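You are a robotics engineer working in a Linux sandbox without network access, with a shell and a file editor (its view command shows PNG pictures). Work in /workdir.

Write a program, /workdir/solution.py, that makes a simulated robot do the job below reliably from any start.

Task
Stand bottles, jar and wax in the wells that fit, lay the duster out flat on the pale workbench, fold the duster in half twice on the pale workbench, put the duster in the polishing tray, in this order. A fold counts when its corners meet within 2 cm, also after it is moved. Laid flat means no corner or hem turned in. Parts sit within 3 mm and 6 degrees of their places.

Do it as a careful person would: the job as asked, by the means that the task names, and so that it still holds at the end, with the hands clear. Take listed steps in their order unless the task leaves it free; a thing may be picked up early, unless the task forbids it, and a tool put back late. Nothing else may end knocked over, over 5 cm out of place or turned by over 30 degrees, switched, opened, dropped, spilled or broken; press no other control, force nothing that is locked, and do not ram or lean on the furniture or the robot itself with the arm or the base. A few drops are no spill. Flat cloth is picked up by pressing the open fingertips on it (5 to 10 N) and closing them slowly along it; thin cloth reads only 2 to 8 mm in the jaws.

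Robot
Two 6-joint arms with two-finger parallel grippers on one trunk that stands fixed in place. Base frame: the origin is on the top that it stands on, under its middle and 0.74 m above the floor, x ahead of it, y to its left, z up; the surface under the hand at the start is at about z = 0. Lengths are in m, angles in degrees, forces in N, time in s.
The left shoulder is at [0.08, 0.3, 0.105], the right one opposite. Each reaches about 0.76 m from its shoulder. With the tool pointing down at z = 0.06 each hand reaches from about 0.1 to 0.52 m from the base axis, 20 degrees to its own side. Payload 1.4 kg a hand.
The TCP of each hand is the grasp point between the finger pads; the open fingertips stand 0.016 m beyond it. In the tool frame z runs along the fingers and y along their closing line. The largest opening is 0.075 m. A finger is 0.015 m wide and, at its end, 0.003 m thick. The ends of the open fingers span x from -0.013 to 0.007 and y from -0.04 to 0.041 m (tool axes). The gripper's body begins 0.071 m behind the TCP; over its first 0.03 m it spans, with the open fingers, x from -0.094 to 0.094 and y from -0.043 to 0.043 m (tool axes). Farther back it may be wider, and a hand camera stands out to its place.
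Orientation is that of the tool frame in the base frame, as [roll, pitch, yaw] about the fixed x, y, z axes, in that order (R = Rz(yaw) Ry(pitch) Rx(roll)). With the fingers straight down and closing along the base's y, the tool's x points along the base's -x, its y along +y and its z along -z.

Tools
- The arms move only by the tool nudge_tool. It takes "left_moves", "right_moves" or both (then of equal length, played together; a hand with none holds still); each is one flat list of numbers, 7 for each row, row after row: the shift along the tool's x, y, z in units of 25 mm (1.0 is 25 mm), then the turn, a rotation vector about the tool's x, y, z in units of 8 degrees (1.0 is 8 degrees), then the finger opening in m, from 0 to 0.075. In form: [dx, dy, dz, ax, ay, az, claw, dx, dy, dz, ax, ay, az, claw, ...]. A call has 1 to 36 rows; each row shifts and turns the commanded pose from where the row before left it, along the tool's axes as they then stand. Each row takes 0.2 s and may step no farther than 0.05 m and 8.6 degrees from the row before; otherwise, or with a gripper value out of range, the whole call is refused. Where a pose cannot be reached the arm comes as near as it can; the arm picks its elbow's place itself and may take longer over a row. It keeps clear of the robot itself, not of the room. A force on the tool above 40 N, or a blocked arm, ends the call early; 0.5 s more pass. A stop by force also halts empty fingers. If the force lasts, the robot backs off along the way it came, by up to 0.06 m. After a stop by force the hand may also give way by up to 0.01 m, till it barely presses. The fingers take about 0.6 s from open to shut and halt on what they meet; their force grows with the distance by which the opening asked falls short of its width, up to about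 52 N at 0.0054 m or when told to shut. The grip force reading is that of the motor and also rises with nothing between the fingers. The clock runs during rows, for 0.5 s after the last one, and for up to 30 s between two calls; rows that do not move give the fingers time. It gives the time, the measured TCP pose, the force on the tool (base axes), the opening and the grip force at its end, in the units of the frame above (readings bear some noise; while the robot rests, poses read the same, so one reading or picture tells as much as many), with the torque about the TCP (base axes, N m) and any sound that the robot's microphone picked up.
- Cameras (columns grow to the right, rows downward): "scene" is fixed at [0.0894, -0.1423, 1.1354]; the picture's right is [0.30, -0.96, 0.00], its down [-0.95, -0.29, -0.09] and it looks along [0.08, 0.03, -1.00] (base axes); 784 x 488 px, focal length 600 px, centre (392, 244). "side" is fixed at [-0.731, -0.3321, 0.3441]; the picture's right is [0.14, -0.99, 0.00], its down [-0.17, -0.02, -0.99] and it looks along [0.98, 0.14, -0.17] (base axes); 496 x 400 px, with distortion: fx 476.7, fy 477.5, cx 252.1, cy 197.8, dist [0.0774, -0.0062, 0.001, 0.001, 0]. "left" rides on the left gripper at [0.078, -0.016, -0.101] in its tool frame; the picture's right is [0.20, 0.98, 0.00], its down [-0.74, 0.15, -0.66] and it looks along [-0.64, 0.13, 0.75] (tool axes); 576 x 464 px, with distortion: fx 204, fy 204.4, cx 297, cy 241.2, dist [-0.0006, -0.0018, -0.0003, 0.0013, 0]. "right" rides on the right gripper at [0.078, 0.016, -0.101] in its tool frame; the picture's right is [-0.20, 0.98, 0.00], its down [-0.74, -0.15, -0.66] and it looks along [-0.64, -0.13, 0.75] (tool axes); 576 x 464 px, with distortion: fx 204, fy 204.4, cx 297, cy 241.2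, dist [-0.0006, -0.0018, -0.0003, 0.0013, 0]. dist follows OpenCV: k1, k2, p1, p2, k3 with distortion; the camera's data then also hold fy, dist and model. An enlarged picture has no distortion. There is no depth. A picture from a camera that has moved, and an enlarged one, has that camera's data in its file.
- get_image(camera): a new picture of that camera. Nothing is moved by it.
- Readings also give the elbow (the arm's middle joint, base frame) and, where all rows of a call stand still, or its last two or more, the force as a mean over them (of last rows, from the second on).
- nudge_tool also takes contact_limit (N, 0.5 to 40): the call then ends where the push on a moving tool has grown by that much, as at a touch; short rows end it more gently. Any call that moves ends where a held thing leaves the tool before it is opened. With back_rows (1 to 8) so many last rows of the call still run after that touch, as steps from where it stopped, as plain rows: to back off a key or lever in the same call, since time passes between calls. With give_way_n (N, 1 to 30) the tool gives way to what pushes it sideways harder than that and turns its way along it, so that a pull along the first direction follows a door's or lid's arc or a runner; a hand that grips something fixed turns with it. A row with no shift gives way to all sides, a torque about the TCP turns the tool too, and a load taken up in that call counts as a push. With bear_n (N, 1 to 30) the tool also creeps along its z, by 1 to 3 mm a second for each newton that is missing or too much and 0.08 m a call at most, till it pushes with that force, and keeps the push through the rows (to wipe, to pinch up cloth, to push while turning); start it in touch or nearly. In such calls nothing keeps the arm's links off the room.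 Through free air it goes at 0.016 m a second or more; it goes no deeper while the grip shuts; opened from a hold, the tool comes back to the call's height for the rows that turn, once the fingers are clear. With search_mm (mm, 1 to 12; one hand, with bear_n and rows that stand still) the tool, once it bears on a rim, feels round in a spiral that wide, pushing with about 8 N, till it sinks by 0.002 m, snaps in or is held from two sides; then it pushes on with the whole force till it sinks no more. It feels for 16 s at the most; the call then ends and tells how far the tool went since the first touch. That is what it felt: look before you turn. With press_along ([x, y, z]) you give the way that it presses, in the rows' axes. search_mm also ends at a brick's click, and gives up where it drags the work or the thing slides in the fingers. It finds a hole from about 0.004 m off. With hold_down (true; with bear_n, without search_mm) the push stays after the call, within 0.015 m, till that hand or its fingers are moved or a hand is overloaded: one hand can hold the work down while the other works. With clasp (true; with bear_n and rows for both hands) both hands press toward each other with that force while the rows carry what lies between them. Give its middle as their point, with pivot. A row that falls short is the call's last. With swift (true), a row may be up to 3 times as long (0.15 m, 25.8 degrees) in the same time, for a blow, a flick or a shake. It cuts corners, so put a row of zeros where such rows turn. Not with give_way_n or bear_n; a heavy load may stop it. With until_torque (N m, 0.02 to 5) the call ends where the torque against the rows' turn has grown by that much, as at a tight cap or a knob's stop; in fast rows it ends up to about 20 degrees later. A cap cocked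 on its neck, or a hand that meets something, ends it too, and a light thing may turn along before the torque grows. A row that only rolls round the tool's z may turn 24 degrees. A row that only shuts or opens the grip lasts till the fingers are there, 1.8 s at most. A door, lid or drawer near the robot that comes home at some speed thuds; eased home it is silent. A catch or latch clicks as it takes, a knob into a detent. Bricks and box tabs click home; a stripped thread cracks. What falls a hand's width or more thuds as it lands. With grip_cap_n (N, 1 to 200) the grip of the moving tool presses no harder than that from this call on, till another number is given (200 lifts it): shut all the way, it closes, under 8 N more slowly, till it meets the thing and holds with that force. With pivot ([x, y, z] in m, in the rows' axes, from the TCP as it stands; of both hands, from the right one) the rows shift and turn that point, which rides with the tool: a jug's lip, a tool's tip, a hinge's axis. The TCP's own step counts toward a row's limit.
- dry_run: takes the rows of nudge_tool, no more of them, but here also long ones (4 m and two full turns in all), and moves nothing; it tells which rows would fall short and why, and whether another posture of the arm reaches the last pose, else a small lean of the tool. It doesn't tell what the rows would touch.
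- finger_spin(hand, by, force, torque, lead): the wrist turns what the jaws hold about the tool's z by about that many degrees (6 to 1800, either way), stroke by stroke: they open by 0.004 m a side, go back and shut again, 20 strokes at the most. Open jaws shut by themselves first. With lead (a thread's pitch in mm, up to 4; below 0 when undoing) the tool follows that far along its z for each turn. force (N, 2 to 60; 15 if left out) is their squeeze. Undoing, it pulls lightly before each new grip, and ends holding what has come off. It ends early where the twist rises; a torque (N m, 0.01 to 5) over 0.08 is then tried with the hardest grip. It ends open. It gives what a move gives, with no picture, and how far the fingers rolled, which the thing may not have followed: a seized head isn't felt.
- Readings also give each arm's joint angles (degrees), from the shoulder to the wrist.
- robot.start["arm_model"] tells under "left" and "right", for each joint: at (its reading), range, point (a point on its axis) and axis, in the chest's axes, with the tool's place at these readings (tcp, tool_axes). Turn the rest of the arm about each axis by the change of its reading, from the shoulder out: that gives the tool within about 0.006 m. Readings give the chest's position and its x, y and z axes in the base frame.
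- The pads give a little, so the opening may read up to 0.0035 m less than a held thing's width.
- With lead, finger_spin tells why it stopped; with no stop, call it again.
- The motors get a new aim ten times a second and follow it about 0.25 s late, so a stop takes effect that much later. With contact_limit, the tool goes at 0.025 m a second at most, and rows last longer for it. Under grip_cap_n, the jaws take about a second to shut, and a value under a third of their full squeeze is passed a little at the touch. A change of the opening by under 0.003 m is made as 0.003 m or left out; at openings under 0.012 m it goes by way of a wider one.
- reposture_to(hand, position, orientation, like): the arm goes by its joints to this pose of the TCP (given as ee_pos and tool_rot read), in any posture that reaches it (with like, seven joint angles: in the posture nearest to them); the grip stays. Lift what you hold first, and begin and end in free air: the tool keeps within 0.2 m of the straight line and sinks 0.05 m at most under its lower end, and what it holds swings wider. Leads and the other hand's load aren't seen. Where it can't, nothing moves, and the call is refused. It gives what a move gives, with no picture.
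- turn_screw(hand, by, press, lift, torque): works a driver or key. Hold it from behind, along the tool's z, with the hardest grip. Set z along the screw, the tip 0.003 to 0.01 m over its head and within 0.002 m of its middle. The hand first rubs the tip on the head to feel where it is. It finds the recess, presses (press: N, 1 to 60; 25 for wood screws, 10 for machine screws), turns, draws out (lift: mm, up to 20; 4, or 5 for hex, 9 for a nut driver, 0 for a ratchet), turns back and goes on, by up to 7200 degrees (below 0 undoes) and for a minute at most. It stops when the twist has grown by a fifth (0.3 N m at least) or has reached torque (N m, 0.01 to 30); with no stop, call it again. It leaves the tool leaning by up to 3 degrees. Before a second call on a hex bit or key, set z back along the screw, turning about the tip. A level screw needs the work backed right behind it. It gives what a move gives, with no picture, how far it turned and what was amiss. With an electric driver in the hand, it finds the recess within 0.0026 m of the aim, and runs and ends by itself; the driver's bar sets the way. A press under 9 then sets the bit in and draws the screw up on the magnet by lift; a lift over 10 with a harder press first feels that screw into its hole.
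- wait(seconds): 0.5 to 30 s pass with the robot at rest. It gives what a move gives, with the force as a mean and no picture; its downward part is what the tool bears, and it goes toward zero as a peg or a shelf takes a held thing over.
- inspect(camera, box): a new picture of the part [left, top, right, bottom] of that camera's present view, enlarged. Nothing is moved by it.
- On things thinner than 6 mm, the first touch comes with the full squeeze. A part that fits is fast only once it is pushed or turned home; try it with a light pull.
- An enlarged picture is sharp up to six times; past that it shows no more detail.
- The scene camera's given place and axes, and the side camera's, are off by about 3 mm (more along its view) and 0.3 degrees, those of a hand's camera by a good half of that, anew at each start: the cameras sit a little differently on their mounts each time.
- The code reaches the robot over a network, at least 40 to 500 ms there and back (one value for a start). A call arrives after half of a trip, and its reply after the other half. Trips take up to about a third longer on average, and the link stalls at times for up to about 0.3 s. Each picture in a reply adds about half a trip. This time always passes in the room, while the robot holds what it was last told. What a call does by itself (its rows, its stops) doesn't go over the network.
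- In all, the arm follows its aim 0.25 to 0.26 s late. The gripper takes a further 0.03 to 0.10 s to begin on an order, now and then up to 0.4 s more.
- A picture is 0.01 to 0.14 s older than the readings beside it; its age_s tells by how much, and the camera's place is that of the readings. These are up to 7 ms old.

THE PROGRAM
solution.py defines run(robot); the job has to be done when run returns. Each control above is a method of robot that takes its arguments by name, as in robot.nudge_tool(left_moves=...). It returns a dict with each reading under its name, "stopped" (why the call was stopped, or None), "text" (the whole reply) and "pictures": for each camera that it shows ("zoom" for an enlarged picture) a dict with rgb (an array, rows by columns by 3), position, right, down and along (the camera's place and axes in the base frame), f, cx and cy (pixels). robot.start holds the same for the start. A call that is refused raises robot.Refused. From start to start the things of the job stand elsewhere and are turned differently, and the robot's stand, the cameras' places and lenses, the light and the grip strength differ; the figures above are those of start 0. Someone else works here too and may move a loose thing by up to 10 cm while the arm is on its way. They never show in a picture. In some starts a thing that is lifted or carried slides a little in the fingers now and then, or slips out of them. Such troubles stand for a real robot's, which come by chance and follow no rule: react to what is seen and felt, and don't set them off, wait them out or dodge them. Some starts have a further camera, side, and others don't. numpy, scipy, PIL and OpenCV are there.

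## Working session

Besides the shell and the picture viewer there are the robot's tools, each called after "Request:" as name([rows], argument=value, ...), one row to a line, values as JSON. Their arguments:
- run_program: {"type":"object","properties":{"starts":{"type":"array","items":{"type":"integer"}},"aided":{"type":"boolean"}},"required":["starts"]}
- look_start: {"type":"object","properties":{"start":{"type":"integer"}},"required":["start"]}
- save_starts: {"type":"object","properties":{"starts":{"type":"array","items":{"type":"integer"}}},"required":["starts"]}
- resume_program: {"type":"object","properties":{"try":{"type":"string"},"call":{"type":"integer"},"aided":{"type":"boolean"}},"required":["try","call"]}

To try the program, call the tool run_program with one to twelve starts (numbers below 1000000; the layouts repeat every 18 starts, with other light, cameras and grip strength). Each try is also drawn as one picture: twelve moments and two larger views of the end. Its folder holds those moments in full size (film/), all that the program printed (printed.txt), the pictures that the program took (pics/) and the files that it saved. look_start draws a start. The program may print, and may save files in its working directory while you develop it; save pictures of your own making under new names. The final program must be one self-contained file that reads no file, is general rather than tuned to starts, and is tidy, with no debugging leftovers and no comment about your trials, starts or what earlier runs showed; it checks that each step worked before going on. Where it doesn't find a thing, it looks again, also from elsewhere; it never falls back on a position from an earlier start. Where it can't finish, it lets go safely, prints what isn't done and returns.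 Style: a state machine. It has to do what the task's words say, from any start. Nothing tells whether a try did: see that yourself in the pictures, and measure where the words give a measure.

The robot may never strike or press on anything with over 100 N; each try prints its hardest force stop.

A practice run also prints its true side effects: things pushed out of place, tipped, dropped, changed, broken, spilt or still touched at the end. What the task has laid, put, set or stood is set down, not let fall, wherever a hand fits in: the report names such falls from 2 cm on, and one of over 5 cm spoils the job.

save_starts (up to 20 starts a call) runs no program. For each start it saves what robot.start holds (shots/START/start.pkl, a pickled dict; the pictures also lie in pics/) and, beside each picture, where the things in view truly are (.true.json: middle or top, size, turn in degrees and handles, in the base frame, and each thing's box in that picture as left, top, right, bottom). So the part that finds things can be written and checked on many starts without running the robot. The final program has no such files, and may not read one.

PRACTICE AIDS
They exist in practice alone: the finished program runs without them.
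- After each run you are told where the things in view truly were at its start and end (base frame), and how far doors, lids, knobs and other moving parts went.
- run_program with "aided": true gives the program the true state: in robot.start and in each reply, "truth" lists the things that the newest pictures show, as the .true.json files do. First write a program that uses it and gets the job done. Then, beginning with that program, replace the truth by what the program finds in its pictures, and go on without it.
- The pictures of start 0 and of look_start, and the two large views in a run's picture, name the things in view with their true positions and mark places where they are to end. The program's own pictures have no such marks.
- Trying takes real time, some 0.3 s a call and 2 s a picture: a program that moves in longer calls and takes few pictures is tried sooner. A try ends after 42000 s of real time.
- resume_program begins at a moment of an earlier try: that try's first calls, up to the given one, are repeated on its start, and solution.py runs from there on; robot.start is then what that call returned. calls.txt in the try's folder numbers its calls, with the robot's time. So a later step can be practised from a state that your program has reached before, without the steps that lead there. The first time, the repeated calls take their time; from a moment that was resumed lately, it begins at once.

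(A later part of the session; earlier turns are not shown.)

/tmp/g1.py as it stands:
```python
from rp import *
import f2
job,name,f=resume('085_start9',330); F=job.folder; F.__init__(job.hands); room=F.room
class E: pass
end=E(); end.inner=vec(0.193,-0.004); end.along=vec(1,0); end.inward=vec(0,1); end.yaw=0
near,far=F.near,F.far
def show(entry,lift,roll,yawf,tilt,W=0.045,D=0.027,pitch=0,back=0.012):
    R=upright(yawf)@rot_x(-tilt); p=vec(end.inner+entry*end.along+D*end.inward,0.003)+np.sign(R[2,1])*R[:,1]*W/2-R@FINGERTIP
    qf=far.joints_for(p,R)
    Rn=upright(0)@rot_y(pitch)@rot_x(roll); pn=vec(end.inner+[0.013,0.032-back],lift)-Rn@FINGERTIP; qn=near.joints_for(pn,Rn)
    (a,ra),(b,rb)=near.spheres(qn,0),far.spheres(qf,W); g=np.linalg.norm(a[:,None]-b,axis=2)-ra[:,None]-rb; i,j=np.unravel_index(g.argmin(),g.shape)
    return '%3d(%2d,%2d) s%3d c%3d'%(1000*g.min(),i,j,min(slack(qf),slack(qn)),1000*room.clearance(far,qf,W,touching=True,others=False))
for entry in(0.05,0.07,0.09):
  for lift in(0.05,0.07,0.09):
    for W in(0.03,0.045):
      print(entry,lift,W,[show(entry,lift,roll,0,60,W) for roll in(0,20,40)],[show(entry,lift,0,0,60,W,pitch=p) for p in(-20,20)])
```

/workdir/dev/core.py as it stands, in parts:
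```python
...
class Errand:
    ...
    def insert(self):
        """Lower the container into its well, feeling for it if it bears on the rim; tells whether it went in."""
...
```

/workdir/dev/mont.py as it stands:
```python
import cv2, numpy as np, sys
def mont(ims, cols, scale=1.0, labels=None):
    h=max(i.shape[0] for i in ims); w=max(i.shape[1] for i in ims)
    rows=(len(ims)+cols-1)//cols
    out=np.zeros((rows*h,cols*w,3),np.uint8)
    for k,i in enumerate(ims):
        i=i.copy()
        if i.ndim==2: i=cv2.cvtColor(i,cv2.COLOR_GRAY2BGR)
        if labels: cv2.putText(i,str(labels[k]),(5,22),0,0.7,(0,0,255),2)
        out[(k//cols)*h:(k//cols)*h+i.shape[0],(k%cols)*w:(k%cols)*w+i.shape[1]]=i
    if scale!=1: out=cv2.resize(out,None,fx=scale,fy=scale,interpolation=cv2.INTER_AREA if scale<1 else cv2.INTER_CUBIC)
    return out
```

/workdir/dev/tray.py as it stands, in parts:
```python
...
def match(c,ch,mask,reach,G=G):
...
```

```bash
cd /workdir; cat parts/40_room.py parts/50_slide.py; sed -n 1,60p parts/30_tray.py
```

```text
# ------------------------------------------------------------------- the room

RAISED = [(-35, 75, 60), (-10, 70, 70), (-25, 105, 70), (-10, 35, 65), (20, 45, 70), (-25, 55, 65)]
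BACK_LIMIT, FRONT_LIMIT, SIDE_LIMIT, CLUTTER_TOP, OVERHEAD = -0.17, 0.72, 0.43, 0.28, 0.9


def yellower_than_wood(rgb, bench):
    """How much yellower each cell is than the wood among the bench's cells: cloth is more so, grey things are less."""
    yellow, wood = tints(rgb, 0.7)[2], 0.3
    for window in (0.2, 0.1):
        wood = np.median(np.append(yellow[bench & (abs(yellow - wood) < window)], wood))
    return yellow - wood


def prism_gap(level_gap, z, top):
    return np.hypot(level_gap, np.maximum(z - top, 0))


def ball_gap(ours, theirs):
    return float((np.linalg.norm(ours[0][:, None] - theirs[0], axis=2) - ours[1][:, None] - theirs[1]).min())


class Room:
    """What the arms must keep clear of, and the ways round it."""

    def __init__(self, rig, tray):
        self.rig, self.tray = rig, tray
        self.grid = Grid([-0.25, -1.0], [0.8, 1.0], 0.005)
        self.bare, self.overseen = np.zeros((2, *self.grid.shape), bool)
        self.clutter_gap = np.ones(self.grid.shape)
        self.front, self.open_side = FRONT_LIMIT, 0

    def survey(self, cam):
        """Note what a picture shows of the bench: its bare parts, its front edge and the clutter at its sides."""
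        rgb, seen = self.grid.picture(cam)
        x, y = np.moveaxis(self.grid.places(), -1, 0)
        seen &= np.hypot(x - cam["position"][0], y - cam["position"][1]) < 2.2 * cam["position"][2]
        bench = seen & (self.bare if self.bare.any() else x < 0.45)
        if bench.sum() < 1000:
            return
        bare = ndimage.binary_opening(seen & (yellower_than_wood(rgb, bench) > -0.085), iterations=2)
        overhead = cam["position"][2] > OVERHEAD
        self.overseen |= seen & overhead
        self.bare |= bare & (overhead | ~self.overseen | (abs(y) > SIDE_LIMIT))
        shares = self.bare[:, abs(y[0]) < SIDE_LIMIT].mean(1)
        self.front = float(x[(x[:, 0] > 0.4) & (shares < 0.3) | (x[:, 0] > FRONT_LIMIT), 0][0]) - 0.012
        clutter = ~self.bare & (abs(y) > SIDE_LIMIT + 0.07) & (x < self.front - 0.03)
        self.clutter_gap = ndimage.distance_transform_edt(~ndimage.binary_opening(clutter)) * self.grid.cell

    def clearance(self, arm, q, width=OPEN, touching=False, spare=None, others=True):
        """Least gap between an arm and its surroundings; touching fingers may be at bench or tray."""
        centres, radii = arm.spheres(q, width)
        x, y, z = centres.T
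        low = np.minimum(z, prism_gap(self.tray.gap(centres), z, RIM_TOP))
        low[:4] += touching
        gaps = [low, x - BACK_LIMIT, FRONT_LIMIT - x, np.hypot(x, y) - 0.045,
                prism_gap(self.grid.read(self.clutter_gap, centres), z, CLUTTER_TOP)]
        gaps += [SIDE_LIMIT - side * y for side in (1, -1) if side != self.open_side]
        gaps += [prism_gap(np.maximum(np.hypot(x - t.foot[0], y - t.foot[1]) - t.radius, 0), z, t.foot[2] + t.height)
                 for t in self.tray.containers if t.foot is not None and t is not spare]
        for other in self.rig.arms:
            mount = prism_gap(np.maximum(np.hypot(x - other.axis[0], y - other.axis[1]) - 0.05, 0), z, 0.14)
            plate = np.linalg.norm(np.maximum(abs(centres[:, :2] - other.axis[:2]) - [0.04, 0.1], 0), axis=1)
            gaps += [np.minimum(mount, prism_gap(plate, z, 0.02)) + (np.arange(len(z)) > 19)]
            if others and other is not arm:
                theirs, sizes = other.resting_spheres()
                gaps.append((np.linalg.norm(centres[:, None] - theirs, axis=2) - sizes).min(1) - 0.02)
        wrist_ahead = (chain(arm.axis, q)[2][3] - arm.axis)[:2] @ toward(q[0])
        return float(min((np.min(gaps, 0) - radii).min(), wrist_ahead - 0.005))

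    def route(self, arm, goal, margin):
        """A joint path to the goal that keeps its distance, by way of raised postures if need be."""
        if not arm.fell_short:
            arm.aim = arm.motor_pose()
        start = arm.motor_joints(arm.aim)
        margin = min(margin, *(self.clearance(arm, q, arm.width) - 0.004 for q in (start, goal)))
        leaving, arriving = ([vec(q[0], *posture, 0, q[5]) for posture in RAISED] for q in (start, goal))
        ahead = [vec(bearing, *posture, 0, 0) for bearing in (-20 * arm.side, 0) for posture in RAISED]
        ways = [[]] + [[q] for q in leaving + arriving + ahead] + [[a, b] for a in leaving for b in arriving]
        ways += [[a, b, c] for a, c in zip(leaving, arriving) for b in ahead]
        ways += [[arm.joints_for(*arm.raised(0.06)), *way] for way in ways[:25]]
        legs = {}

        def leg(a, b):
            key = a.tobytes() + b.tobytes()
            if key not in legs:
                path = arm.sweep(a, b)
                legs[key] = path if all(self.clearance(arm, q, arm.width) >= margin for q in path) else None
            return legs[key]

        for stops in sorted(([start, *way, goal] for way in ways), key=lambda s: abs(np.diff(s, axis=0))[:, :5].sum()):
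            if all(leg(a, b) for a, b in zip(stops, stops[1:])):
                return [q for a, b in zip(stops, stops[1:]) for q in leg(a, b)]
        return None

    def travel(self, arm, goal, width=None):
        self.make_way(arm, [goal])
        path = self.route(arm, goal, 0.02 if arm.calibrated else 0.04)
        if path is None:
            raise Setback(f"no free way for the {arm.name} arm")
        if arm.play(path, width):
            raise Setback(f"the {arm.name} arm met something on its way")

    def make_way(self, arm, path, gap=0.05):
        """Send the other arm off if it stands near a path of this one."""
        other = self.rig.other(arm)
        taken = [np.concatenate(part) for part in zip(*(arm.spheres(q, OPEN) for q in path))]
        if ball_gap(taken, other.resting_spheres()) < gap and not other.holding:
            self.stand_aside(other, lambda q: max(gap + 0.03 - ball_gap(taken, other.spheres(q, OPEN)), 0))

    def hidden(self, arm, q, points):
        """Which points the arm hides from the scene camera."""
        centres, radii = arm.spheres(q, arm.width)
        eye = self.rig.scene["position"]
        rays = (points - eye) / np.linalg.norm(points - eye, axis=1, keepdims=True)
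        return (np.linalg.norm(np.cross(rays[:, None], centres - eye), axis=2) < radii + 0.02).any(1)

    def clear_view(self, points):
        """Take the arms out of the scene camera's view of the points; one that is hemmed in waits for the other."""
        waiting = sorted(self.rig.arms, key=lambda arm: arm.tip()[2])
        for arm in waiting:
            if self.hidden(arm, arm.motor_joints(arm.aim), points).any() or arm.tip()[2] < 0.15:
                if not self.stand_aside(arm, lambda q: self.hidden(arm, q, points).mean()) and len(waiting) == 2:
                    self.make_way(arm, [arm.motor_joints()], 0.1)
                    waiting.append(arm)

    def stand_aside(self, arm, cost):
        """Raise an arm to the posture of least cost that it can get to; tells whether there was one."""
        now = arm.motor_joints(arm.aim)
        spots = [vec(arm.side * bearing, *posture, 0, 0) for bearing in range(-50, 111, 10) for posture in RAISED]
        spots = [q for q in spots if self.clearance(arm, q) > 0.03 and arm.side * arm.true_pose(q)[0][1] > 0.12]
        for q in sorted(spots, key=lambda q: cost(q) + abs(q - now).sum() / 20000)[:15]:
            path = self.route(arm, q, 0.02 if arm.calibrated else 0.04)
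            if abs(q - now).max() < 1 or (path and not arm.play(path)):
                return True
        return False

    def arm_mask(self, cam):
        """Where the arms show in a picture of the scene camera."""
        mask = np.zeros(cam["rgb"].shape[:2], np.uint8)
        for arm in self.rig.arms:
            centres, radii = arm.resting_spheres()
            sizes = cam["f"] * (radii + 0.012) / ((centres - cam["position"]) @ cam["along"])
            for pixel, size in zip(project(cam, centres), sizes):
                cv2.circle(mask, tuple(int(v) for v in pixel), int(size), 1, -1)
        return mask


# ---------------------------------------------------------------- calibration

def hand_camera_at(arm, q):
    """The hand camera as it would stand at joint angles q."""
    p, R = arm.true_pose(q)
    return carried(arm.camera, R, p)


def hand_picture(rig, arm):
    arm.hold()
    return arm.true_camera(rig.picture(arm.name), arm.motor_joints())


def hand_close_up(rig, arm, points):
    """An enlarged picture of the points by a hand's camera."""
    arm.hold()
    q = arm.motor_joints()
    return arm.true_camera(rig.close_up(arm.name, hand_camera_at(arm, q), points, 12), q)


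def in_hand_view(cam, points):
    """Which points show in a hand picture beside and above the fingers."""
    pixels = project(cam, points)
    size = np.array(cam["rgb"].shape[1::-1])
    u, v = (pixels / size).T
    return in_picture(cam, pixels, 10) & ((v < 0.46) | ((abs(u - 0.5) > 0.27) & (v < 0.62)))


def look_at(room, arm, points):
    """A picture of the points by a hand camera, from where it sees most of them and steeply."""
    random, views = np.random.default_rng(0), []
    for q in random.uniform([-110, -40, 30, 0, -70, -100], [110, 50, 120, 78, 70, 100], (3000, 6)):
        cam = hand_camera_at(arm, q)
        steepness = unit(cam["position"] - points.mean(0))[2]
        views.append((in_hand_view(cam, points).mean() + 0.5 * steepness, q))
    for _, q in sorted(views, key=lambda view: -view[0]):
        if arm.true_pose(q)[0][2] > 0.15 and room.clearance(arm, q, others=False) > 0.04:
            room.make_way(arm, [q])
            if room.route(arm, q, 0.02):
                room.travel(arm, q, OPEN)
                cam = hand_picture(room.rig, arm)
                room.survey(cam)
                return cam
    raise Setback(f"the {arm.name} hand has nowhere to look from")


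def tray_views(room, arm, count):
    """Postures, as unlike each other as can be, from which the hand camera sees the tray well."""
    tray, random = room.tray, np.random.default_rng(0)
    wells = np.array([tray.well(thing) for thing in tray.containers])
    views = []
    for _ in range(6000):
        p = vec(random.uniform(0.1, 0.55), arm.side * random.uniform(-0.12, 0.38), random.uniform(0.11, 0.22))
        bearing = arm.bearing(p)
        R = leaning(bearing + random.uniform(-110, 110), random.uniform(0, 40), bearing + random.uniform(-50, 50))
        q = arm.joints_for(p, R)
        if slack(q) < 4:
            continue
        cam = hand_camera_at(arm, q)
        if (in_hand_view(cam, wells).sum() >= 3 and in_hand_view(cam, tray.outline()).sum() >= 2
                and dist(cam["position"], vec(tray.middle, 0)) < 0.42 and room.clearance(arm, q, others=False) > 0.045):
            views.append((dist(cam["position"], wells.mean(0)), q))
    views = [q for _, q in sorted(views, key=lambda v: v[0])[:max(len(views) // 2, 3 * count)]]
    chosen = views[:1]
    while len(chosen) < min(count, len(views)):
        chosen.append(max(views, key=lambda q: min(dist(q, other) for other in chosen)))
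    order = chosen[:1]
    while len(order) < len(chosen):
        order.append(min((q for q in chosen if not any(q is o for o in order)), key=lambda q: dist(q, order[-1])))
    return order


def sight_tray(room, arm):
    """Locate the hand camera by the tray, and learn from that."""
    cam, q = room.rig.picture(arm.name), arm.motor_joints()
    unsure = len(arm.sightings) < 3
    spread = vec([12] * 3, [3] * 3) if unsure else vec([5] * 3, [1.2] * 3)
    seen, covariance, agreement = room.tray.locate_camera(arm.true_camera(cam, q), arm.pose()[0] + 0.1 * UP,
                                                          spread, unsure)
    if agreement > 0.5:
        arm.learn(cam, q, seen, covariance)
        room.survey(seen)


def calibrate(room, arm):
    """Show the tray to the hand camera from several postures and fit the arm's errors."""
    arm.sightings, arm.errors = [], 0 * arm.errors
    for q in tray_views(room, arm, 9):
        room.make_way(arm, [q])
        if room.route(arm, q, 0.04):
            room.travel(arm, q, OPEN)
            arm.hold()
            sight_tray(room, arm)
    misfit = abs(arm.misfit(arm.errors))[len(arm.errors):]
    if len(arm.sightings) < 5 or np.median(misfit) > 1.5:
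        raise Setback(f"the {arm.name} arm could not be calibrated")
    arm.calibrated = True

# ----------------------------------------------------------- sliding the tray

RIM_SPOTS = ([(vec(side * 0.1166, y), 90) for side in (-1, 1) for y in (-0.13, -0.09, -0.04, 0.0, 0.04)]
             + [(vec(x, -0.1566), 0) for x in (-0.08, 0.0, 0.08)])


def tray_from_above(room):
    """Measure the tray's place with the scene camera; gives the enlarged picture, or None."""
    rig, tray = room.rig, room.tray
    for again in (False, True):
        if again:
            believed = vec(tray.middle, tray.yaw)
            if tray.find(rig.picture("scene"), tray.yaw + np.arange(-51, 52, 3)) < 0.25:
                tray.put(believed)
                break
        points = tray.to_base(patch((-0.13, -0.17), (0.13, 0.17)))
        room.clear_view(points)
        view = rig.close_up("scene", rig.scene, np.vstack([tray.outline(0.02), tray.outline(0, 0.1)]))
        blocked, believed = room.arm_mask(view), vec(tray.middle, tray.yaw)
        pixels = project(view, points)
        shown = in_picture(view, pixels) & (sample(blocked, pixels) == 0)
        if shown.mean() > 0.55 and tray.fit(view, blocked, 20) > (0.3 if again else 0.48):
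            return view
        tray.put(believed)
    return None


def find_tray(room):
    """Measure the tray's place, from above or else with a hand camera; gives the picture."""
    view, tray = tray_from_above(room), room.tray
    if view is not None:
        return view
    for arm in sorted((a for a in room.rig.arms if a.calibrated), key=lambda a: -a.radius(tray.middle)):
        for q in tray_views(room, arm, 3):
            room.travel(arm, q, OPEN)
            view, believed = hand_picture(room.rig, arm), vec(tray.middle, tray.yaw)
            if tray.fit(view, finger_mask(view["rgb"]), 20) > 0.45:
                return view
            tray.put(believed)
    raise Setback("the tray is not to be seen")


def tray_course(tray, stops):
    """Places (x, y, yaw) of the tray, a small step apart, on its way through the stops."""
    course = [vec(tray.middle, tray.yaw)]
    for stop in stops:
        start = course[-1]
        move = vec(stop[:2] - start[:2], wrap(stop[2] - start[2]))
        count = int(max(1, np.linalg.norm(move[:2]) / 0.012, abs(move[2]) / 3))
        course += [start + move * k / count for k in range(1, count + 1)]
    return course


def free_course(tray, goal):
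    """The most direct course to the goal on which the tray clears the robot's feet."""
    feet = np.array([vec(0.1, side * y) for side in (1, -1) for y in np.linspace(0.2, 0.4, 9)]
                    + [0.05 * toward(angle) for angle in range(-90, 91, 30)])

    def gap(place):
        return np.linalg.norm(np.maximum(abs((feet - place[:2]) @ rot_z(place[2])[:2, :2]) - TRAY_HALF, 0), axis=1).min()

    out, back = (vec(max(place[0], 0.29), np.clip(place[1], -0.08, 0.08)) for place in (tray.middle, goal))
    for stops in ([], [vec(out, tray.yaw)], [vec(back, goal[2])], [vec(out, tray.yaw), vec(back, goal[2])]):
        course = tray_course(tray, [*stops, goal])
        straight_at_sides = all(abs(place[1]) < 0.2 or abs(wrap(place[2] - 90, 180)) < 10 for place in course[3:])
        if straight_at_sides and min(map(gap, course)) > min(gap(course[0]), gap(goal), 0.02) - 0.004:
            break
    return course


def rim_pose(place, spot, yaw, lean):
    R = rot_z(place[2]) @ leaning(yaw, lean, yaw)
    return vec(place[:2], 0) + rot_z(place[2]) @ vec(spot, 0.012) - R @ FINGERTIP, R


def best_rim_grip(room, course):
    """The arm and the poses with which one grip on the rim takes the tray farthest along its course."""
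    tray, best = room.tray, (0, None, [])
    for arm, (spot, along), flip, lean in itertools.product(room.rig.arms, RIM_SPOTS, (0, 180), (0, -15, 15, -30, 30)):
        poses, least = [], 90
        cramped = max(0.03 - np.linalg.norm(tray.cloth - spot, axis=1).min(), 0)
        for place in course:
            pose = rim_pose(place, spot, along + flip, lean)
            q = arm.joints_for(*pose)
            if min(slack(q), slack(arm.joints_for(pose[0] + 0.045 * UP, pose[1]))) < 3:
                break
            tray.put(place)
            if room.clearance(arm, q, 0.024, touching=True, others=False) < 0.006:
                break
            poses.append(pose)
            least = min(least, slack(q))
        score = len(poses) * (1 - 30 * cramped) + (min(least, 20) - abs(lean) / 3) / 40
        if len(poses) > 1 and score > best[0]:
            best = score, arm, poses
    tray.put(course[0])
    return best[1:]


def slide_tray(room, goal, within=0.012):
    """Slide the tray by its rim to a place (x, y, yaw), turning it where there is room to."""
    rig, tray = room.rig, room.tray
    for _ in range(8):
        if dist(tray.middle, goal[:2]) < within and abs(wrap(goal[2] - tray.yaw)) < 300 * within:
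            return
        course = free_course(tray, goal)
        arm, poses = best_rim_grip(room, course)
        if arm is None:
            raise Setback("no grip on the tray's rim is within reach")
        p, R = poses[0]
        room.make_way(arm, [arm.joints_for(*pose) for pose in poses[::4]])
        room.travel(arm, arm.joints_for(p + 0.045 * UP, R), 0.024)
        arm.settle(p + 0.03 * UP, R)
        if not arm.follow([(p, R)], step=0.01, contact_limit=15):
            arm.hold(0.0)
            if 0.003 < arm.reading("width") < 0.01:
                if not arm.follow(poses[1:], step=0.015):
                    arm.settle(*poses[-1])
                tray.put(course[np.argmin([dist(pose[0], arm.pose()[0]) for pose in poses])])
        arm.hold(0.024)
        arm.shift(0.04 * UP)
        find_tray(room)
    raise Setback("the tray did not get to its place")


# ------------------------------------------------------ the tray and its things

FLOOR, RACK_TOP, RIM_TOP, RACK_FRONT = 0.006, 0.0203, 0.028, 0.08
TRAY_HALF, TRAY_INNER = np.array([0.12, 0.16]), np.array([0.1132, 0.1532])
FREE_FLOOR = np.array([0.0, -0.036])
TINT_SPREAD = np.array([0.3, 0.12, 0.16])


class Container:
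    """A round container, its well in the tray's axes, and the coloured rings by which it is known.

    A ring is (height, inner radius, outer radius, tints against the tray's floor); the first is the top.
    """

    def __init__(self, name, well_x, well_radius, radius, grip_height, rings):
        self.name, self.well, self.well_radius = name, vec(well_x, 0.116), well_radius
        self.radius, self.grip_height, self.rings = radius, grip_height, rings
        self.height, self.foot, self.doubted = rings[0][0], None, np.ones(3)

    def find(self, cam, layers, tray):
        """Look for the container in and round the tray; tells whether it was seen."""
        grid = Grid(tray.middle - 0.33, tray.middle + 0.33, 0.0015)
        away = np.hypot(*(np.indices((45, 45)) - 22)) * grid.cell
        score = np.exp(-tray.gap(grid.places()) / 0.15)
        if self.foot is not None:
            score[np.linalg.norm(grid.places() - self.foot[:2], axis=2) < 0.006] *= 2.5
        for height, inner, outer, tint in self.rings:
            pixels = project(cam, np.dstack([grid.places(), np.full(grid.shape, FLOOR + height)]))
            alike = np.exp(-0.5 * (((sample(layers, pixels) - tint) / TINT_SPREAD) ** 2).sum(-1)) * in_picture(cam, pixels)
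            within, around = (cv2.filter2D(alike, -1, ring / ring.sum()) for ring in
                              ((away >= inner) & (away <= outer), abs(away - outer - 0.005) < 0.002))
            score = score * (np.sqrt(abs(within)) if inner else np.maximum(within - around, 0))
        if score.max() < 0.12:
            return False
        place = grid.place(np.unravel_index(score.argmax(), score.shape))
        level = FLOOR if tray.gap(place) == 0 else 0.0
        top = on_level(vec(place, FLOOR + self.height), cam["position"], level + self.height)
        self.foot = vec(self.fit_top(cam, layers, top)[0], level)
        return True

    def fit_top(self, cam, layers, top):
        """The middle of the circle at which the top's colour ends, and the share of it that shows clearly."""
        rays = np.array([vec(toward(angle), 0) for angle in range(0, 360, 10)])
        radius, offsets = self.rings[0][2], np.arange(-0.004, 0.0041, 0.0004)
        for _ in range(2):
            own = np.median(sample(layers, project(cam, top + 0.5 * radius * rays)), 0)
            seen = sample(layers, project(cam, top + (radius + offsets)[:, None] * rays[:, None]))
            place, size = strongest_steps(np.minimum(np.linalg.norm(seen - own, axis=-1), 0.5), offsets)
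            fit = least_squares(lambda x: rays[:, :2] @ x[:2] + x[2] - 1000 * place, np.zeros(3), loss="cauchy", f_scale=0.4)
            top = top + vec(fit.x[:2], 0) / 1000
        return top[:2], float(((abs(fit.fun) < 1) & (size > 0.04)).mean())


def make_containers():
    return [Container("shellac bottle", -0.085, 0.020, 0.0195, 0.052,
                      [(0.095, 0, 0.0095, (-0.6, -0.26, -0.38)), (0.068, 0.012, 0.018, (-0.89, 0.25, -0.2))]),
            Container("pumice jar", 0.030, 0.025, 0.0245, 0.041, [(0.055, 0, 0.0245, (-0.28, -0.5, -0.74))]),
            Container("wax stick", 0.089, 0.0165, 0.016, 0.052, [(0.075, 0, 0.016, (0.16, 0.01, 0.42))]),
            Container("oil bottle", -0.030, 0.013, 0.0125, 0.046,
```

```bash
cd /workdir; ls runs | tail -20; cat runs/123*/solution.py; cat runs/123*/log.txt | grep -v hardest | cut -c1-200 | tail -60; cat dev/sq.py
```

```text
115_start9
116_start9
117_start9
118_start9
119_start9
120_start18
120_start19
120_start20
120_start21
120_start23
120_start25
120_start26
120_start28
120_start32
120_start35
120_start40
120_start48
121_start9
122_start4
123_start9
import sys; sys.path.insert(0,'/workdir/dev')
from g1 import *
def run(robot):
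    job=f2.start(robot,'085_start9',330); job.folder.__init__(job.hands); F=job.folder
    for v in (dict(D=.048,gather=.014),dict(D=.070,gather=.018,more=(.006,)),dict(D=.048,gather=.010,more=(.008,.008)),dict(D=.089,gather=.022,step=0,first=.012)):
        try: trial(F,place(job),**v)
        except Setback as e: log('XX',e); job.let_go()
    job.look()
333 see [[374,205,1],[373,-152,1],[374,-155,4],[374,199,6]] 0.51 top 0.006 share 0.50 [177,354,175,354] stray 3 [3,3,3,1] whole 1 [357, 360, 7, 4, 351, 354]
333 push [('[291,25]', '[-29,202]', -90, 0)]
345 see [[349,391,1],[348,39,1],[350,37,4],[349,386,6]] 0.52 top 0.007 share 0.49 [176,349,176,353] stray 3 [3,2,3,2] whole 1 [352, 354, 7, 4, 347, 349]
345 trial 0.048 0.014 69 0.04 0.021 0.067 () 0.0 [[350,37,4],[348,39,1]]
357   tunnel [304,35] corner [355,35] h 0 outer [352,39] [[358,44,4],[354,47,1]]
359   no tunnel
364 see [[354,386,1],[352,41,1],[355,37,2],[354,381,6]] 0.5 top 0.01 share 0.49 [173,345,178,354] stray 4 [4,1,3,4] whole 1 [345, 349, 7, 5, 340, 344]
364 trial 0.07 0.018 69 0.04 0.021 0.067 (0.006,) 0.0 [[355,37,2],[352,41,1]]
375   tunnel [343,35] corner [356,36] h 1 outer [353,38] [[359,42,1],[356,45,1]]
378   tunnel [305,30] corner [354,32] h 0 outer [353,38] [[359,41,1],[357,44,1]]
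380   no tunnel
385 see [[354,386,1],[356,36,1],[356,33,2],[353,381,5]] 0.5 top 0.009 share 0.49 [355,172,349,176] stray 3 [2,3,1,3] whole 1 [350, 353, 6, 3, 345, 348]
385 trial 0.048 0.01 69 0.04 0.021 0.067 (0.008, 0.008) 0.0 [[356,33,2],[356,36,1]]
394   tunnel [348,32] corner [363,33] h 1 outer [357,35] [[364,37,1],[362,40,1]]
397   tunnel [347,28] corner [358,29] h 1 outer [357,35] [[361,35,1],[359,38,1]]
400   tunnel [349,27] corner [353,27] h 0 outer [357,35] [[362,38,1],[359,41,1]]
402   no tunnel
407 see [[355,382,1],[360,40,1],[362,35,1],[355,377,6]] 0.5 top 0.019 share 0.48 [354,163,350,178] stray 16 [2,3,5,5] whole 1 [342, 347, 7, 5, 337, 342]
407 push [('[271,206]', '[-5,20]', -90, 0)]
417 see [[354,395,1],[357,46,1],[358,43,4],[354,390,6]] 0.52 top 0.008 share 0.49 [353,173,347,177] stray 3 [3,2,1,3] whole 1 [349, 352, 7, 4, 344, 347]
417 trial 0.089 0.022 69 0.04 0.012 0.067 () 0.0 [[358,43,4],[357,46,1]]
427   tunnel [296,36] corner [346,37] h 18 outer [359,46] [[346,39,2],[343,41,1]]
433     entered 0.04 tip [293,54,24] [[345,39,2],[343,41,1]] tool [[-51,-26,-8],[-49,-26,-5]] d 3
437     in 0.04 tip [347,65,26] [[356,35,23],[357,40,16]] tool [[-8,-13,-27],[-9,-18,-20]] d 9
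443     shut 0.0022 tip [346,58,30] [[352,34,44],[353,39,41]] tool [[-5,0,-27],[-7,0,-22]] d 6
453 see [[353,389,1],[359,34,1],[359,30,4],[353,384,6]] 0.52 top 0.007 share 0.49 [354,175,355,174] stray 3 [2,2,3,3] whole 1 [355, 359, 7, 5, 350, 354]
"""compact sequence of the cloth stages"""
import sys,re
run=sys.argv[1]
for s in sys.argv[2].split(','):
    out=[]; last=None
    for l in open(f'/workdir/runs/{run}_start{s}/log.txt'):
        m=re.match(r'(\d+) see (\S+) (\S+) top (\S+) share (\S+) (\S+) stray (\d+) \S+ whole (\d) (.*)',l)
        if m:
            C=eval(m[2]); g=eval(m[9]); t=f"{m[1]}:{m[5][1:] if m[5][0]=='0' else m[5]}"
            if float(m[5])>0.9: t+=f"{m[6]}s{m[7]}z{max(c[2] for c in C)}"
            elif state in('fold_again',): t+=f"{m[6]}s{m[7]}g{sorted(g)[:2]}".replace(' ','')
            elif state in('bring_tray','stow_duster','return_tray'): t+=f"{m[6]}s{m[7]}g{max(g)}"
            if m[8]=='0': t+='(part)'
            if t.split(':',1)[1]!=last: out.append(t)
            last=t.split(':',1)[1]
        m=re.match(r'\d+ == (\w+)',l)
        if m:
            state=m[1]
            if state not in('spread_duster','stand_containers','survey','calibrate'): out.append('<'+state.split('_')[0]+('2' if state=='fold_again' else '')+'>')
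        m=re.match(r'\d+ +(inward|outward) (True|False)? ?span (\S+)',l)
        if m: out.append({'True':'G','False':'i',None:'O'}[m[2]]+m[3][2:4])
        if re.match(r'\d+ toss',l): out.append('T')
        if re.match(r'\d+ wipe',l): out.append('W')
        m=re.search(r"XX \w+\('(.*?)'\)",l)
        if m and state!='stand_containers': out.append('X('+' '.join(m[1].split()[1:4])+')')
    print('##',s,' '.join(out))
```

```bash
cd /workdir; cat runs/119_start9/solution.py; grep -v hardest runs/119_start9/log.txt | cut -c1-190 | tail -25; tail -12 dev/f2.py; cat dev/om.py dev/mv.py | head -60
```

```text
import sys; sys.path.insert(0,'/workdir/dev')
import f2,os
from f13 import *
def run(robot):
    job=f2.start(robot,'117_start9',400); job.folder.__init__(job.hands); F=job.folder
    if DRY: G.rec.r.thick=0.0026
    o=job.look(); C=Sheet(o).corners; c=C[np.argmax(C@vec(1,F.side))]
    shot(F,'before',c,(0.05,0.05),(0,0.03))
    wipe_corner(F.hands,F.near,c,unit(c-C.mean(0))); shot(F,'wiped',c,(0.05,0.05),(0,0.03))
    if DRY: return F.draw_into_tray(o)
    go(job,'stow_duster',stow_duster=2,return_tray=1,park_tray=0,spread_duster=0)
402 see [[401,170,1],[391,162,13],[399,175,3],[401,165,2]] 0.27 top 0.018 share 0.25 [175,179,175,173] stray 4 whole 1 [17, 5, 5, 18, 15, 10]
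403   before [0.0749, 0.0186] ['[386,356,343]', '[518,-217,300]'] [[401,170,1],[391,162,13],[399,175,3],[401,165,2]] [17, 5, 5, 18, 15, 10]
403 wipe left [374,149] -49 0
412   wiped [0.0605, 0.0186] ['[396,167,46]', '[517,-217,300]'] [[431,201,1],[422,192,13],[429,205,3],[431,195,2]] [17, 4, 6, 17, 14, 10]
412 == stow_duster t=778 wall 44 cpu 1
414 see [[431,201,1],[422,192,13],[429,205,3],[431,195,2]] 0.27 top 0.018 share 0.25 [176,180,175,173] stray 4 whole 1 [17, 4, 6, 17, 14, 10]
414 push [('[338,122]', '[-11,-24]', 0, 0)]
423 == stow_duster t=796 wall 79 cpu 1
425 see [[422,182,1],[413,173,13],[420,185,3],[422,176,1]] 0.27 top 0.018 share 0.25 [176,179,174,174] stray 3 whole 1 [17, 4, 6, 17, 15, 9]
436     in [0.0749, 0.0394] [328,53,18] [[421,178,1],[412,170,13],[419,182,3],[421,173,1]]
442     shut [0.0749, 0.0026] [322,40,17] [[420,171,1],[411,162,13],[418,174,3],[420,166,2]]
445   laid [0.0749, 0.0026] ['[327,87,75]', '[312,-337,18]'] [[400,-209,7],[391,-217,18],[399,-209,9],[401,-214,7]] [16, 2, 5, 14, 15, 5]
447   released [0.0749, 0.0192] ['[327,87,75]', '[319,-378,83]'] [[398,-224,7],[387,-237,18],[396,-229,9],[399,-230,8]] [20, 5, 6, 15, 17, 3]
447 == return_tray t=839 wall 267 cpu 2
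454   top [-1,0] 0.31
454   top [0,0] 0.53
454   top [0,0] 0.53
457   XX Setback('not seen standing: shellac bottle') < find_containers < return_tray
457 limit return_tray
457 end
def take3(F,o,ends_e,ends_c,z=0.018,bias=0.0,lean_c=20):
    closed,loose=Sheet(o).ends(vec(1,0)); v=unit(loose-closed); off=vec(0,bias*F.side)
    spots=[closed+0.022*v+off,loose-0.018*v+off]
    p=F.upright_pinch(F.near,spots[1],heading(v),OPEN); F.come_over(p,0.016); strokes(F,p,ends_e); shut(F,p,z)
    p=Pinch(F.far,spots[0],heading(v),lean_c,OPEN); arm=F.far
    aside=grant(F.room,[[Wish(F.near,vec(spots[1],0.025),upright(heading(v)),give=(3,10,3)),Wish(arm,vec(p.spot,0.012),p.R,OPEN,FIXED)]])[0][0]
    log('   aside',ang(aside[1])); F.near.follow([aside],step=0.015); F.near.settle(*aside)
    held=Wish(F.near,vec(spots[1],0.025),aside[1],give=FIXED)
    way=[c[0] for c in grant(F.room,[[Wish(arm,vec(p.spot-[0,dy*F.side],h),p.R,OPEN,(10,10,10)),held] for dy,h in((0,0.05),(0.03,0.07),(0.08,0.09))])][::-1]
    F.room.travel(arm,arm.joints_for(*way[0]),OPEN); arm.follow(way[1:]+[p.pose(0.018)],step=0.015); arm.settle(*p.pose(0.018)); lag(F,'over',p.spot); peek(F,'over',p.spot+[0.07,0])
    strokes(F,p,ends_c); shut(F,p,z)
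    return spots
"""montage of named pictures: run s:pattern ..."""
import sys,glob,os; sys.path.insert(0,'/workdir/dev')
from mont import *
run,cols,h=sys.argv[1],int(sys.argv[2]),int(sys.argv[3]); fs=[];labs=[]
for a in sys.argv[4:]:
    s,ps=a.split(':')
    for p in ps.split(','):
        if '-' in p:
            k=p[0]; lo,hi=map(int,p[1:].split('-')); got=[f for f in sorted(glob.glob(f'/workdir/runs/{run}_start{s}/{k}*.png')) if lo<=int(os.path.basename(f)[1:5])<=hi]
        else: got=sorted(glob.glob(f'/workdir/runs/{run}_start{s}/{p[0]}{int(p[1:]):04d}*.png'))
        fs+=got; labs+=[s+':'+os.path.basename(f)[:-4] for f in got]
ims=[cv2.imread(f) for f in fs]; ims=[cv2.resize(i,(int(i.shape[1]*h/i.shape[0]),h),interpolation=cv2.INTER_AREA) for i in ims]
cv2.imwrite('/workdir/view/m.png',mont(ims,cols,1,labs)); print(len(fs))
import sys,glob,os; sys.path.insert(0,'/workdir/dev')
from mont import *
run=sys.argv[1]; pat=sys.argv[2] if len(sys.argv)>2 else 'v*'; cols=int(sys.argv[3]) if len(sys.argv)>3 else 3; sc=float(sys.argv[4]) if len(sys.argv)>4 else 0.6
fs=[]
for r in sorted(glob.glob(f'/workdir/runs/{run}')):
  for p in pat.split(','): fs+=sorted(glob.glob(f'{r}/{p}.png')+glob.glob(f'{r}/{p}.jpg'))
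a=int(sys.argv[5]) if len(sys.argv)>5 else 0; b=int(sys.argv[6]) if len(sys.argv)>6 else 40
print(len(fs)); fs=fs[a:b]
cv2.imwrite('/workdir/view/m.png',mont([cv2.imread(f) for f in fs],cols,sc,[(f.split('/')[3].split('start')[1]+':' if '*' in run else '')+os.path.basename(f)[:-4] for f in fs]))
```

```bash
cd /workdir; cat dev/g1dry.py dev/reach.py | head -80; cat dev/flat.py | head -40; cat dev/smoke.py
```

```text
from reach import *
import g1
g1.DRY=True; g1.hand_close_up=lambda *a:None
for st in(9,0):
  for yaw in(90,-90):
    job,fake=make(st); room=job.room; s=room.open_side; job.tray.put(vec(0.28,-0.295*s,yaw)); job.folder=F=Folder(job.hands)
    for t in job.tray.containers: t.foot=job.tray.well(t)
    gaps_=[]; play=Rig.play
    def spy(rig,arms,paths,width=None,**k):
        r=play(rig,arms,paths,width,**k)
        gaps_.append(ball_gap(*(a.spheres(a.motor_joints(a.aim),a.width) for a in rig.arms))); return r
    Rig.play=spy
    for v in((.048,.014),(.07,.022),(.089,.022),(.048,.014,69,.04,.021,.058)):
        for a in job.rig.arms: a.holding=False; room.stand_aside(a,lambda q:-abs(q[0]))
        o=Stub(vec(0,0),(.178,.356),0); o=Stub(vec(.35,.05*s)-End(o,s).outer,(.178,.356),0); gaps_.clear(); fake.rows=0
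        try: g1.trial(F,o,*v); print(st,yaw,v,'ok',mm(min(gaps_)),fake.rows)
        except Setback as e: print(st,yaw,v,e)
    Rig.play=play
"""offline reach check of fold 2 and transfer for both sides and rack directions"""
from smoke import *
class Stub:
    def __init__(s,m,size,turn):
        t=np.linspace(-.5,.5,120); a,b=size
        r=np.vstack([np.c_[t*a,0*t-b/2],np.c_[0*t+a/2,t*b],np.c_[-t*a,0*t+b/2],np.c_[0*t-a/2,-t*b]])
        s.rim=r@rot_z(turn)[:2,:2].T+m; s.middle=vec(m); s.in_view=np.ones(len(r),bool)
    def edge_from(s,p,i): return p
if __name__=='__main__':
  for st in(9,0):
    for yaw in(90,-90):
      job,fake=make(st); room=job.room; s=room.open_side; job.tray.put(vec(0.28,-0.295*s,yaw)); job.folder=F=Folder(job.hands); fake.thick=0.0026
      for a in job.rig.arms: room.stand_aside(a,lambda q:-abs(q[0]))
      gx=job.tray.to_base(vec(FREE_FLOOR,0))[0]; out=[]
      for dx,dy,turn in((0,0,0),(.018,.018,8),(-.018,-.018,-8),(.018,-.018,-8),(-.018,.018,8),(.018,.018,-12),(-.018,-.018,12)):
        for a in job.rig.arms: a.holding=False; room.stand_aside(a,lambda q:-abs(q[0]))
        try: F.draw_into_tray(Stub(vec(gx+dx,s*(FOLD_EDGE_Y+.089+dy)),(.178,.178),turn)); out.append('ok')
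        except Setback as e: out.append(str(e))
      print(st,s,yaw,'gx %.3f'%gx,out)
      fake.thick=0.0019; out=[]
      End.tunnel=lambda e,cam:(e.outer-0.05*e.along,e.outer,0.012); core.hand_close_up=lambda *a: None
      for dx,dy,turn in((0,0,0),(.02,.02,5),(-.02,-.02,-5),(.02,-.02,-5),(-.02,.02,5)):
        for a in job.rig.arms: a.holding=False; room.stand_aside(a,lambda q:-abs(q[0]))
        o=Stub(vec(0,0),(.178,.356),turn); o=Stub(vec(STRIP_END+dx,dy)-End(o,s).outer,(.178,.356),turn)
        Folder.lying_corner=lambda F,e,*a:(e,0,o)
        try: F.fold_strip(o); out.append('ok')
        except Setback as e: out.append(str(e))
      print('   fold',out)
from smoke import *
def clear(room,arm,q,w):
    c,r=arm.spheres(q,w); c,r=c[14:],r[14:]; x,y,z=c.T
    g=[prism_gap(room.tray.gap(c),z,RIM_TOP),z]+[prism_gap(np.maximum(np.hypot(x-t.foot[0],y-t.foot[1])-t.radius,0),z,t.foot[2]+t.height) for t in room.tray.containers]
    return (np.min(g,0)-r).min()
for st in(9,0):
  for yaw in(90,-90):
    job,fake=make(st); room=job.room; s=room.open_side; job.tray.put(vec(0.28,-0.295*s,yaw)); F=Folder(job.hands); arm=F.far
    for t in job.tray.containers: t.foot=job.tray.well(t)
    print('side',s,'rack x %.2f'%job.tray.containers[0].foot[0])
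    for tilt,w in((60,.029),(69,.04)):
      for yw in(0,-15*s):
        print(' tilt',tilt,'yaw',yw,end=': ')
        for y in(-0.035,-0.005,0.025):
          for x in(0.25,0.31,0.37):
            R=upright(yw)@rot_x(-tilt*s); p=vec(x,y*s,0.003)+np.sign(R[2,1])*R[:,1]*w/2-R@FINGERTIP; q=arm.joints_for(p,R)
            print('%3d/%-3d'%(slack(q),1000*clear(room,arm,q,w)),end=' ')
          print('|',end=' ')
        print()
from w import *
from t12 import setup
from scipy.spatial.transform import Rotation as Ro
class Fake:
    Refused=RuntimeError
    def __init__(s,st):
        s.start=st; s.rep=dict(st); s.pic=st['pictures']['scene']; s.thick=0.0019; s.rows=0
        s.pose={n:(np.array(st[n+'_ee_pos']),Ro.from_euler('xyz',st[n+'_tool_rot'],degrees=True).as_matrix()) for n in('left','right')}
    def nudge_tool(s,**k):
        s.rep=dict(s.rep,stopped=None,text='',truth=None)
        for n in('left','right'):
            p,R=s.pose[n]
            for r in np.reshape(k.get(n+'_moves',[]),(-1,7)):
                lim=3 if k.get('swift') else 1; s.rows+=1
                assert np.linalg.norm(r[:3])*.025<=.05*lim and np.linalg.norm(r[3:6])*8<=8.6*lim and 0<=r[6]<=.075,r
                p=p+R@r[:3]*.025; R=R@rot(r[3:6]*8); s.rep[n+'_width']=max(r[6],s.thick)
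            s.pose[n]=p,R; s.rep[n+'_ee_pos']=p; s.rep[n+'_tool_rot']=Ro.from_matrix(R).as_euler('xyz',degrees=True)
        return s.rep
    def wait(s,**k): return s.rep
    def get_image(s,camera,**k): return {'pictures':{camera:s.start['pictures'].get(camera,s.pic) if camera!='scene' else s.pic},'truth':s.pic.get('truth')}
    def inspect(s,**k): return {'pictures':{'zoom':s.pic},'truth':s.pic.get('truth')}
def make(s,parked=True):
    os.makedirs('/tmp/off',exist_ok=True); os.chdir('/tmp/off')
    rig,tray,room,T=setup(s); fake=Fake(rig.robot.start); G.rec=QuietRec(fake,save=False); job=Job(G.rec); job.tray.put(vec(tray.middle,tray.yaw))
    job.tray.find_containers(rig.scene); job.room.survey(rig.scene); job.room.open_side=room.open_side
    for a in job.rig.arms: a.calibrated=True
    P=job.room.grid.places(); job.room.bare|=(abs(P[...,1])<0.55)&(P[...,0]<job.room.front); job.room.survey(rig.scene)
    if parked:
        for t in job.tray.containers: t.foot=job.tray.well(t)
        job.tray.put(vec(0.28,-0.295*room.open_side,tray.yaw+wrap(90-tray.yaw,180))); job.spreader=Spreader(job.hands)
    return job,fake
if __name__=='__main__':
    install()
    if 'e' in sys.argv[1]:
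        job,fake=make(9,False); Container.fit_top=lambda t,c,l,top:(top[:2],1)
        for k in range(4):
            e=next_errand(job.room); fake.thick=2*e.thing.radius; e.run(); e.thing.foot=job.tray.well(e.thing)
    if 'f' in sys.argv[1]:
      for s in range(36):
        job,fake=make(s); t0=time.time(); room=job.room
        try:
            o=search_duster(room); o=outline_in(room,fake.pic,o.rim.min(0)-.05,o.rim.max(0)+.05,level=0.015); job.spreader.toss(o)
            pts=patch((0.1,min(-0.17*room.open_side,0.3*room.open_side)),(0.55,max(-0.17*room.open_side,0.3*room.open_side))); room.clear_view(pts)
            cover=in_picture(fake.pic,project(fake.pic,patch((0.11,-0.17),(0.5,0.22),15))).mean()
            print(s,'ok %.1fs'%(time.time()-t0),[room.hidden(a,a.motor_joints(),pts).mean().round(2) for a in job.rig.arms],cover)
        except Setback as e: print(s,e)
    if 's' in sys.argv[1]:
        for f in [f for r in('029','037','038','039','040','041') for f in sorted(glob.glob(f'/workdir/runs/{r}_start9/v*scenez.png'))][::2]:
            job,fake=make(9); fake.pic=load(f); t0=time.time(); G.rec.note(fake.pic)
            for a in job.rig.arms: job.room.stand_aside(a,lambda q:-abs(q[0]))
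            try: o=outline_in(job.room,fake.pic,(0.05,-0.2),(0.56,0.4)); job.spreader.step(o); print(f[14:],'%.2f'%o.share,'%.1fs'%(time.time()-t0))
            except Setback as e: print(f[14:],e)
```

```bash
cd /workdir; grep -H " shut \| hem " runs/120_start*/log.txt | cut -c6-150; python3 - <<'E'
import sys,glob,re,cv2; sys.path.insert(0,'/workdir/dev')
from mont import *
fs=[];labs=[]
for d in sorted(glob.glob('/workdir/runs/120_start*'))+['/workdir/runs/123_start9']:
    for l in open(d+'/log.txt'):
        m=re.match(r'(\d+) +shut (.*)',l)
        if m:
            g=glob.glob(f'{d}/v{int(m[1]):04d}_*z.png')
            if g: fs.append(g[0]); labs.append(d.split('start')[1]+':'+m[1])
ims=[cv2.imread(f) for f in fs]; ims=[cv2.resize(i,(int(i.shape[1]*230/i.shape[0]),230),interpolation=cv2.INTER_AREA) for i in ims]
cv2.imwrite('/workdir/view/m.png',mont(ims,4,1,labs)); print(len(fs))
E
```

```text
120_start20/log.txt:365     shut [0.075, 0.0018] [357,5,18] [[363,342,1],[357,4,22],[354,-14,33],[363,337,2]]
120_start20/log.txt:381   hem [0.0022, 0.0018] ['[212,9,9]', '[356,5,21]'] [[356,335,1],[356,4,25],[353,-15,36],[356,329,2]] [331, 351, 6, 22, 32
120_start20/log.txt:420     shut [0.075, 0.0017] [307,32,17] [[409,174,1],[408,148,14],[413,169,2],[408,168,1]]
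120_start20/log.txt:447     shut [0.075, 0.0017] [318,28,16] [[405,174,1],[406,144,15],[411,169,2],[406,168,1]]
120_start20/log.txt:482     shut [0.075, 0.0018] [318,29,18] [[392,183,1],[396,151,14],[400,175,2],[393,177,1]]
120_start20/log.txt:509     shut [0.075, 0.0032] [320,27,18] [[393,176,1],[398,134,13],[400,164,3],[394,170,1]]
120_start21/log.txt:375     shut [0.075, 0.0021] [358,1,20] [[375,341,1],[369,18,15],[372,-12,33],[376,339,1]]
120_start21/log.txt:392   hem [0.0017, 0.0021] ['[211,12,10]', '[358,1,20]'] [[372,337,1],[370,18,16],[368,-10,32],[372,335,1]] [319, 348, 2, 32,
120_start21/log.txt:430     shut [0.075, 0.0059] [313,30,16] [[415,174,1],[409,153,20],[409,168,3],[416,172,1]]
120_start25/log.txt:555     shut [0.0748, 0.0019] [354,9,18] [[406,338,1],[403,331,7],[365,-17,34],[368,-12,30]]
120_start25/log.txt:571   hem [0.0019, 0.0019] ['[199,22,11]', '[347,8,20]'] [[398,327,1],[395,320,7],[363,-16,37],[365,-11,33]] [9, 346, 341, 33
120_start26/log.txt:411     shut [0.0749, 0.0] [353,8,15] [[368,342,1],[367,339,1],[375,-11,1],[374,-3,6]]
120_start26/log.txt:449     shut [0.0746, 0.0021] [361,10,18] [[382,337,1],[381,335,1],[357,-13,32],[367,-13,33]]
120_start26/log.txt:465   hem [0.0021, 0.0021] ['[211,10,10]', '[361,10,21]'] [[377,331,1],[376,329,1],[359,-13,36],[369,-12,36]] [2, 346, 344, 3
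120_start26/log.txt:504     shut [0.0747, 0.0025] [250,29,16] [[342,168,2],[341,167,1],[342,161,5],[348,165,2]]
120_start28/log.txt:476     shut [0.075, 0.0015] [354,-4,21] [[353,-24,37],[352,-26,1],[376,327,2],[379,323,7]]
120_start28/log.txt:518     shut [0.0748, 0.0015] [357,3,21] [[359,-17,37],[353,-21,1],[381,332,2],[384,328,7]]
120_start28/log.txt:561     shut [0.075, 0.0015] [357,7,22] [[362,-8,35],[361,-14,1],[383,337,2],[387,332,7]]
120_start28/log.txt:593     shut [0.075, 0.0015] [359,-5,19] [[367,-23,33],[365,-25,1],[386,325,2],[390,320,7]]
120_start28/log.txt:633     shut [0.0746, 0.0015] [358,6,22] [[367,-8,33],[364,-15,1],[388,337,2],[391,332,7]]
120_start28/log.txt:664     shut [0.0748, 0.0017] [360,-6,20] [[366,-25,35],[364,-28,1],[389,325,2],[393,318,7]]
120_start28/log.txt:678   hem [0.0022, 0.0017] ['[216,15,9]', '[361,-7,20]'] [[370,-23,38],[356,-35,1],[385,318,2],[389,312,7]] [41, 343, 336, 35
120_start28/log.txt:720     shut [0.075, 0.0027] [254,25,16] [[369,156,6],[163,35,7],[362,154,1],[365,150,4]]
19
```

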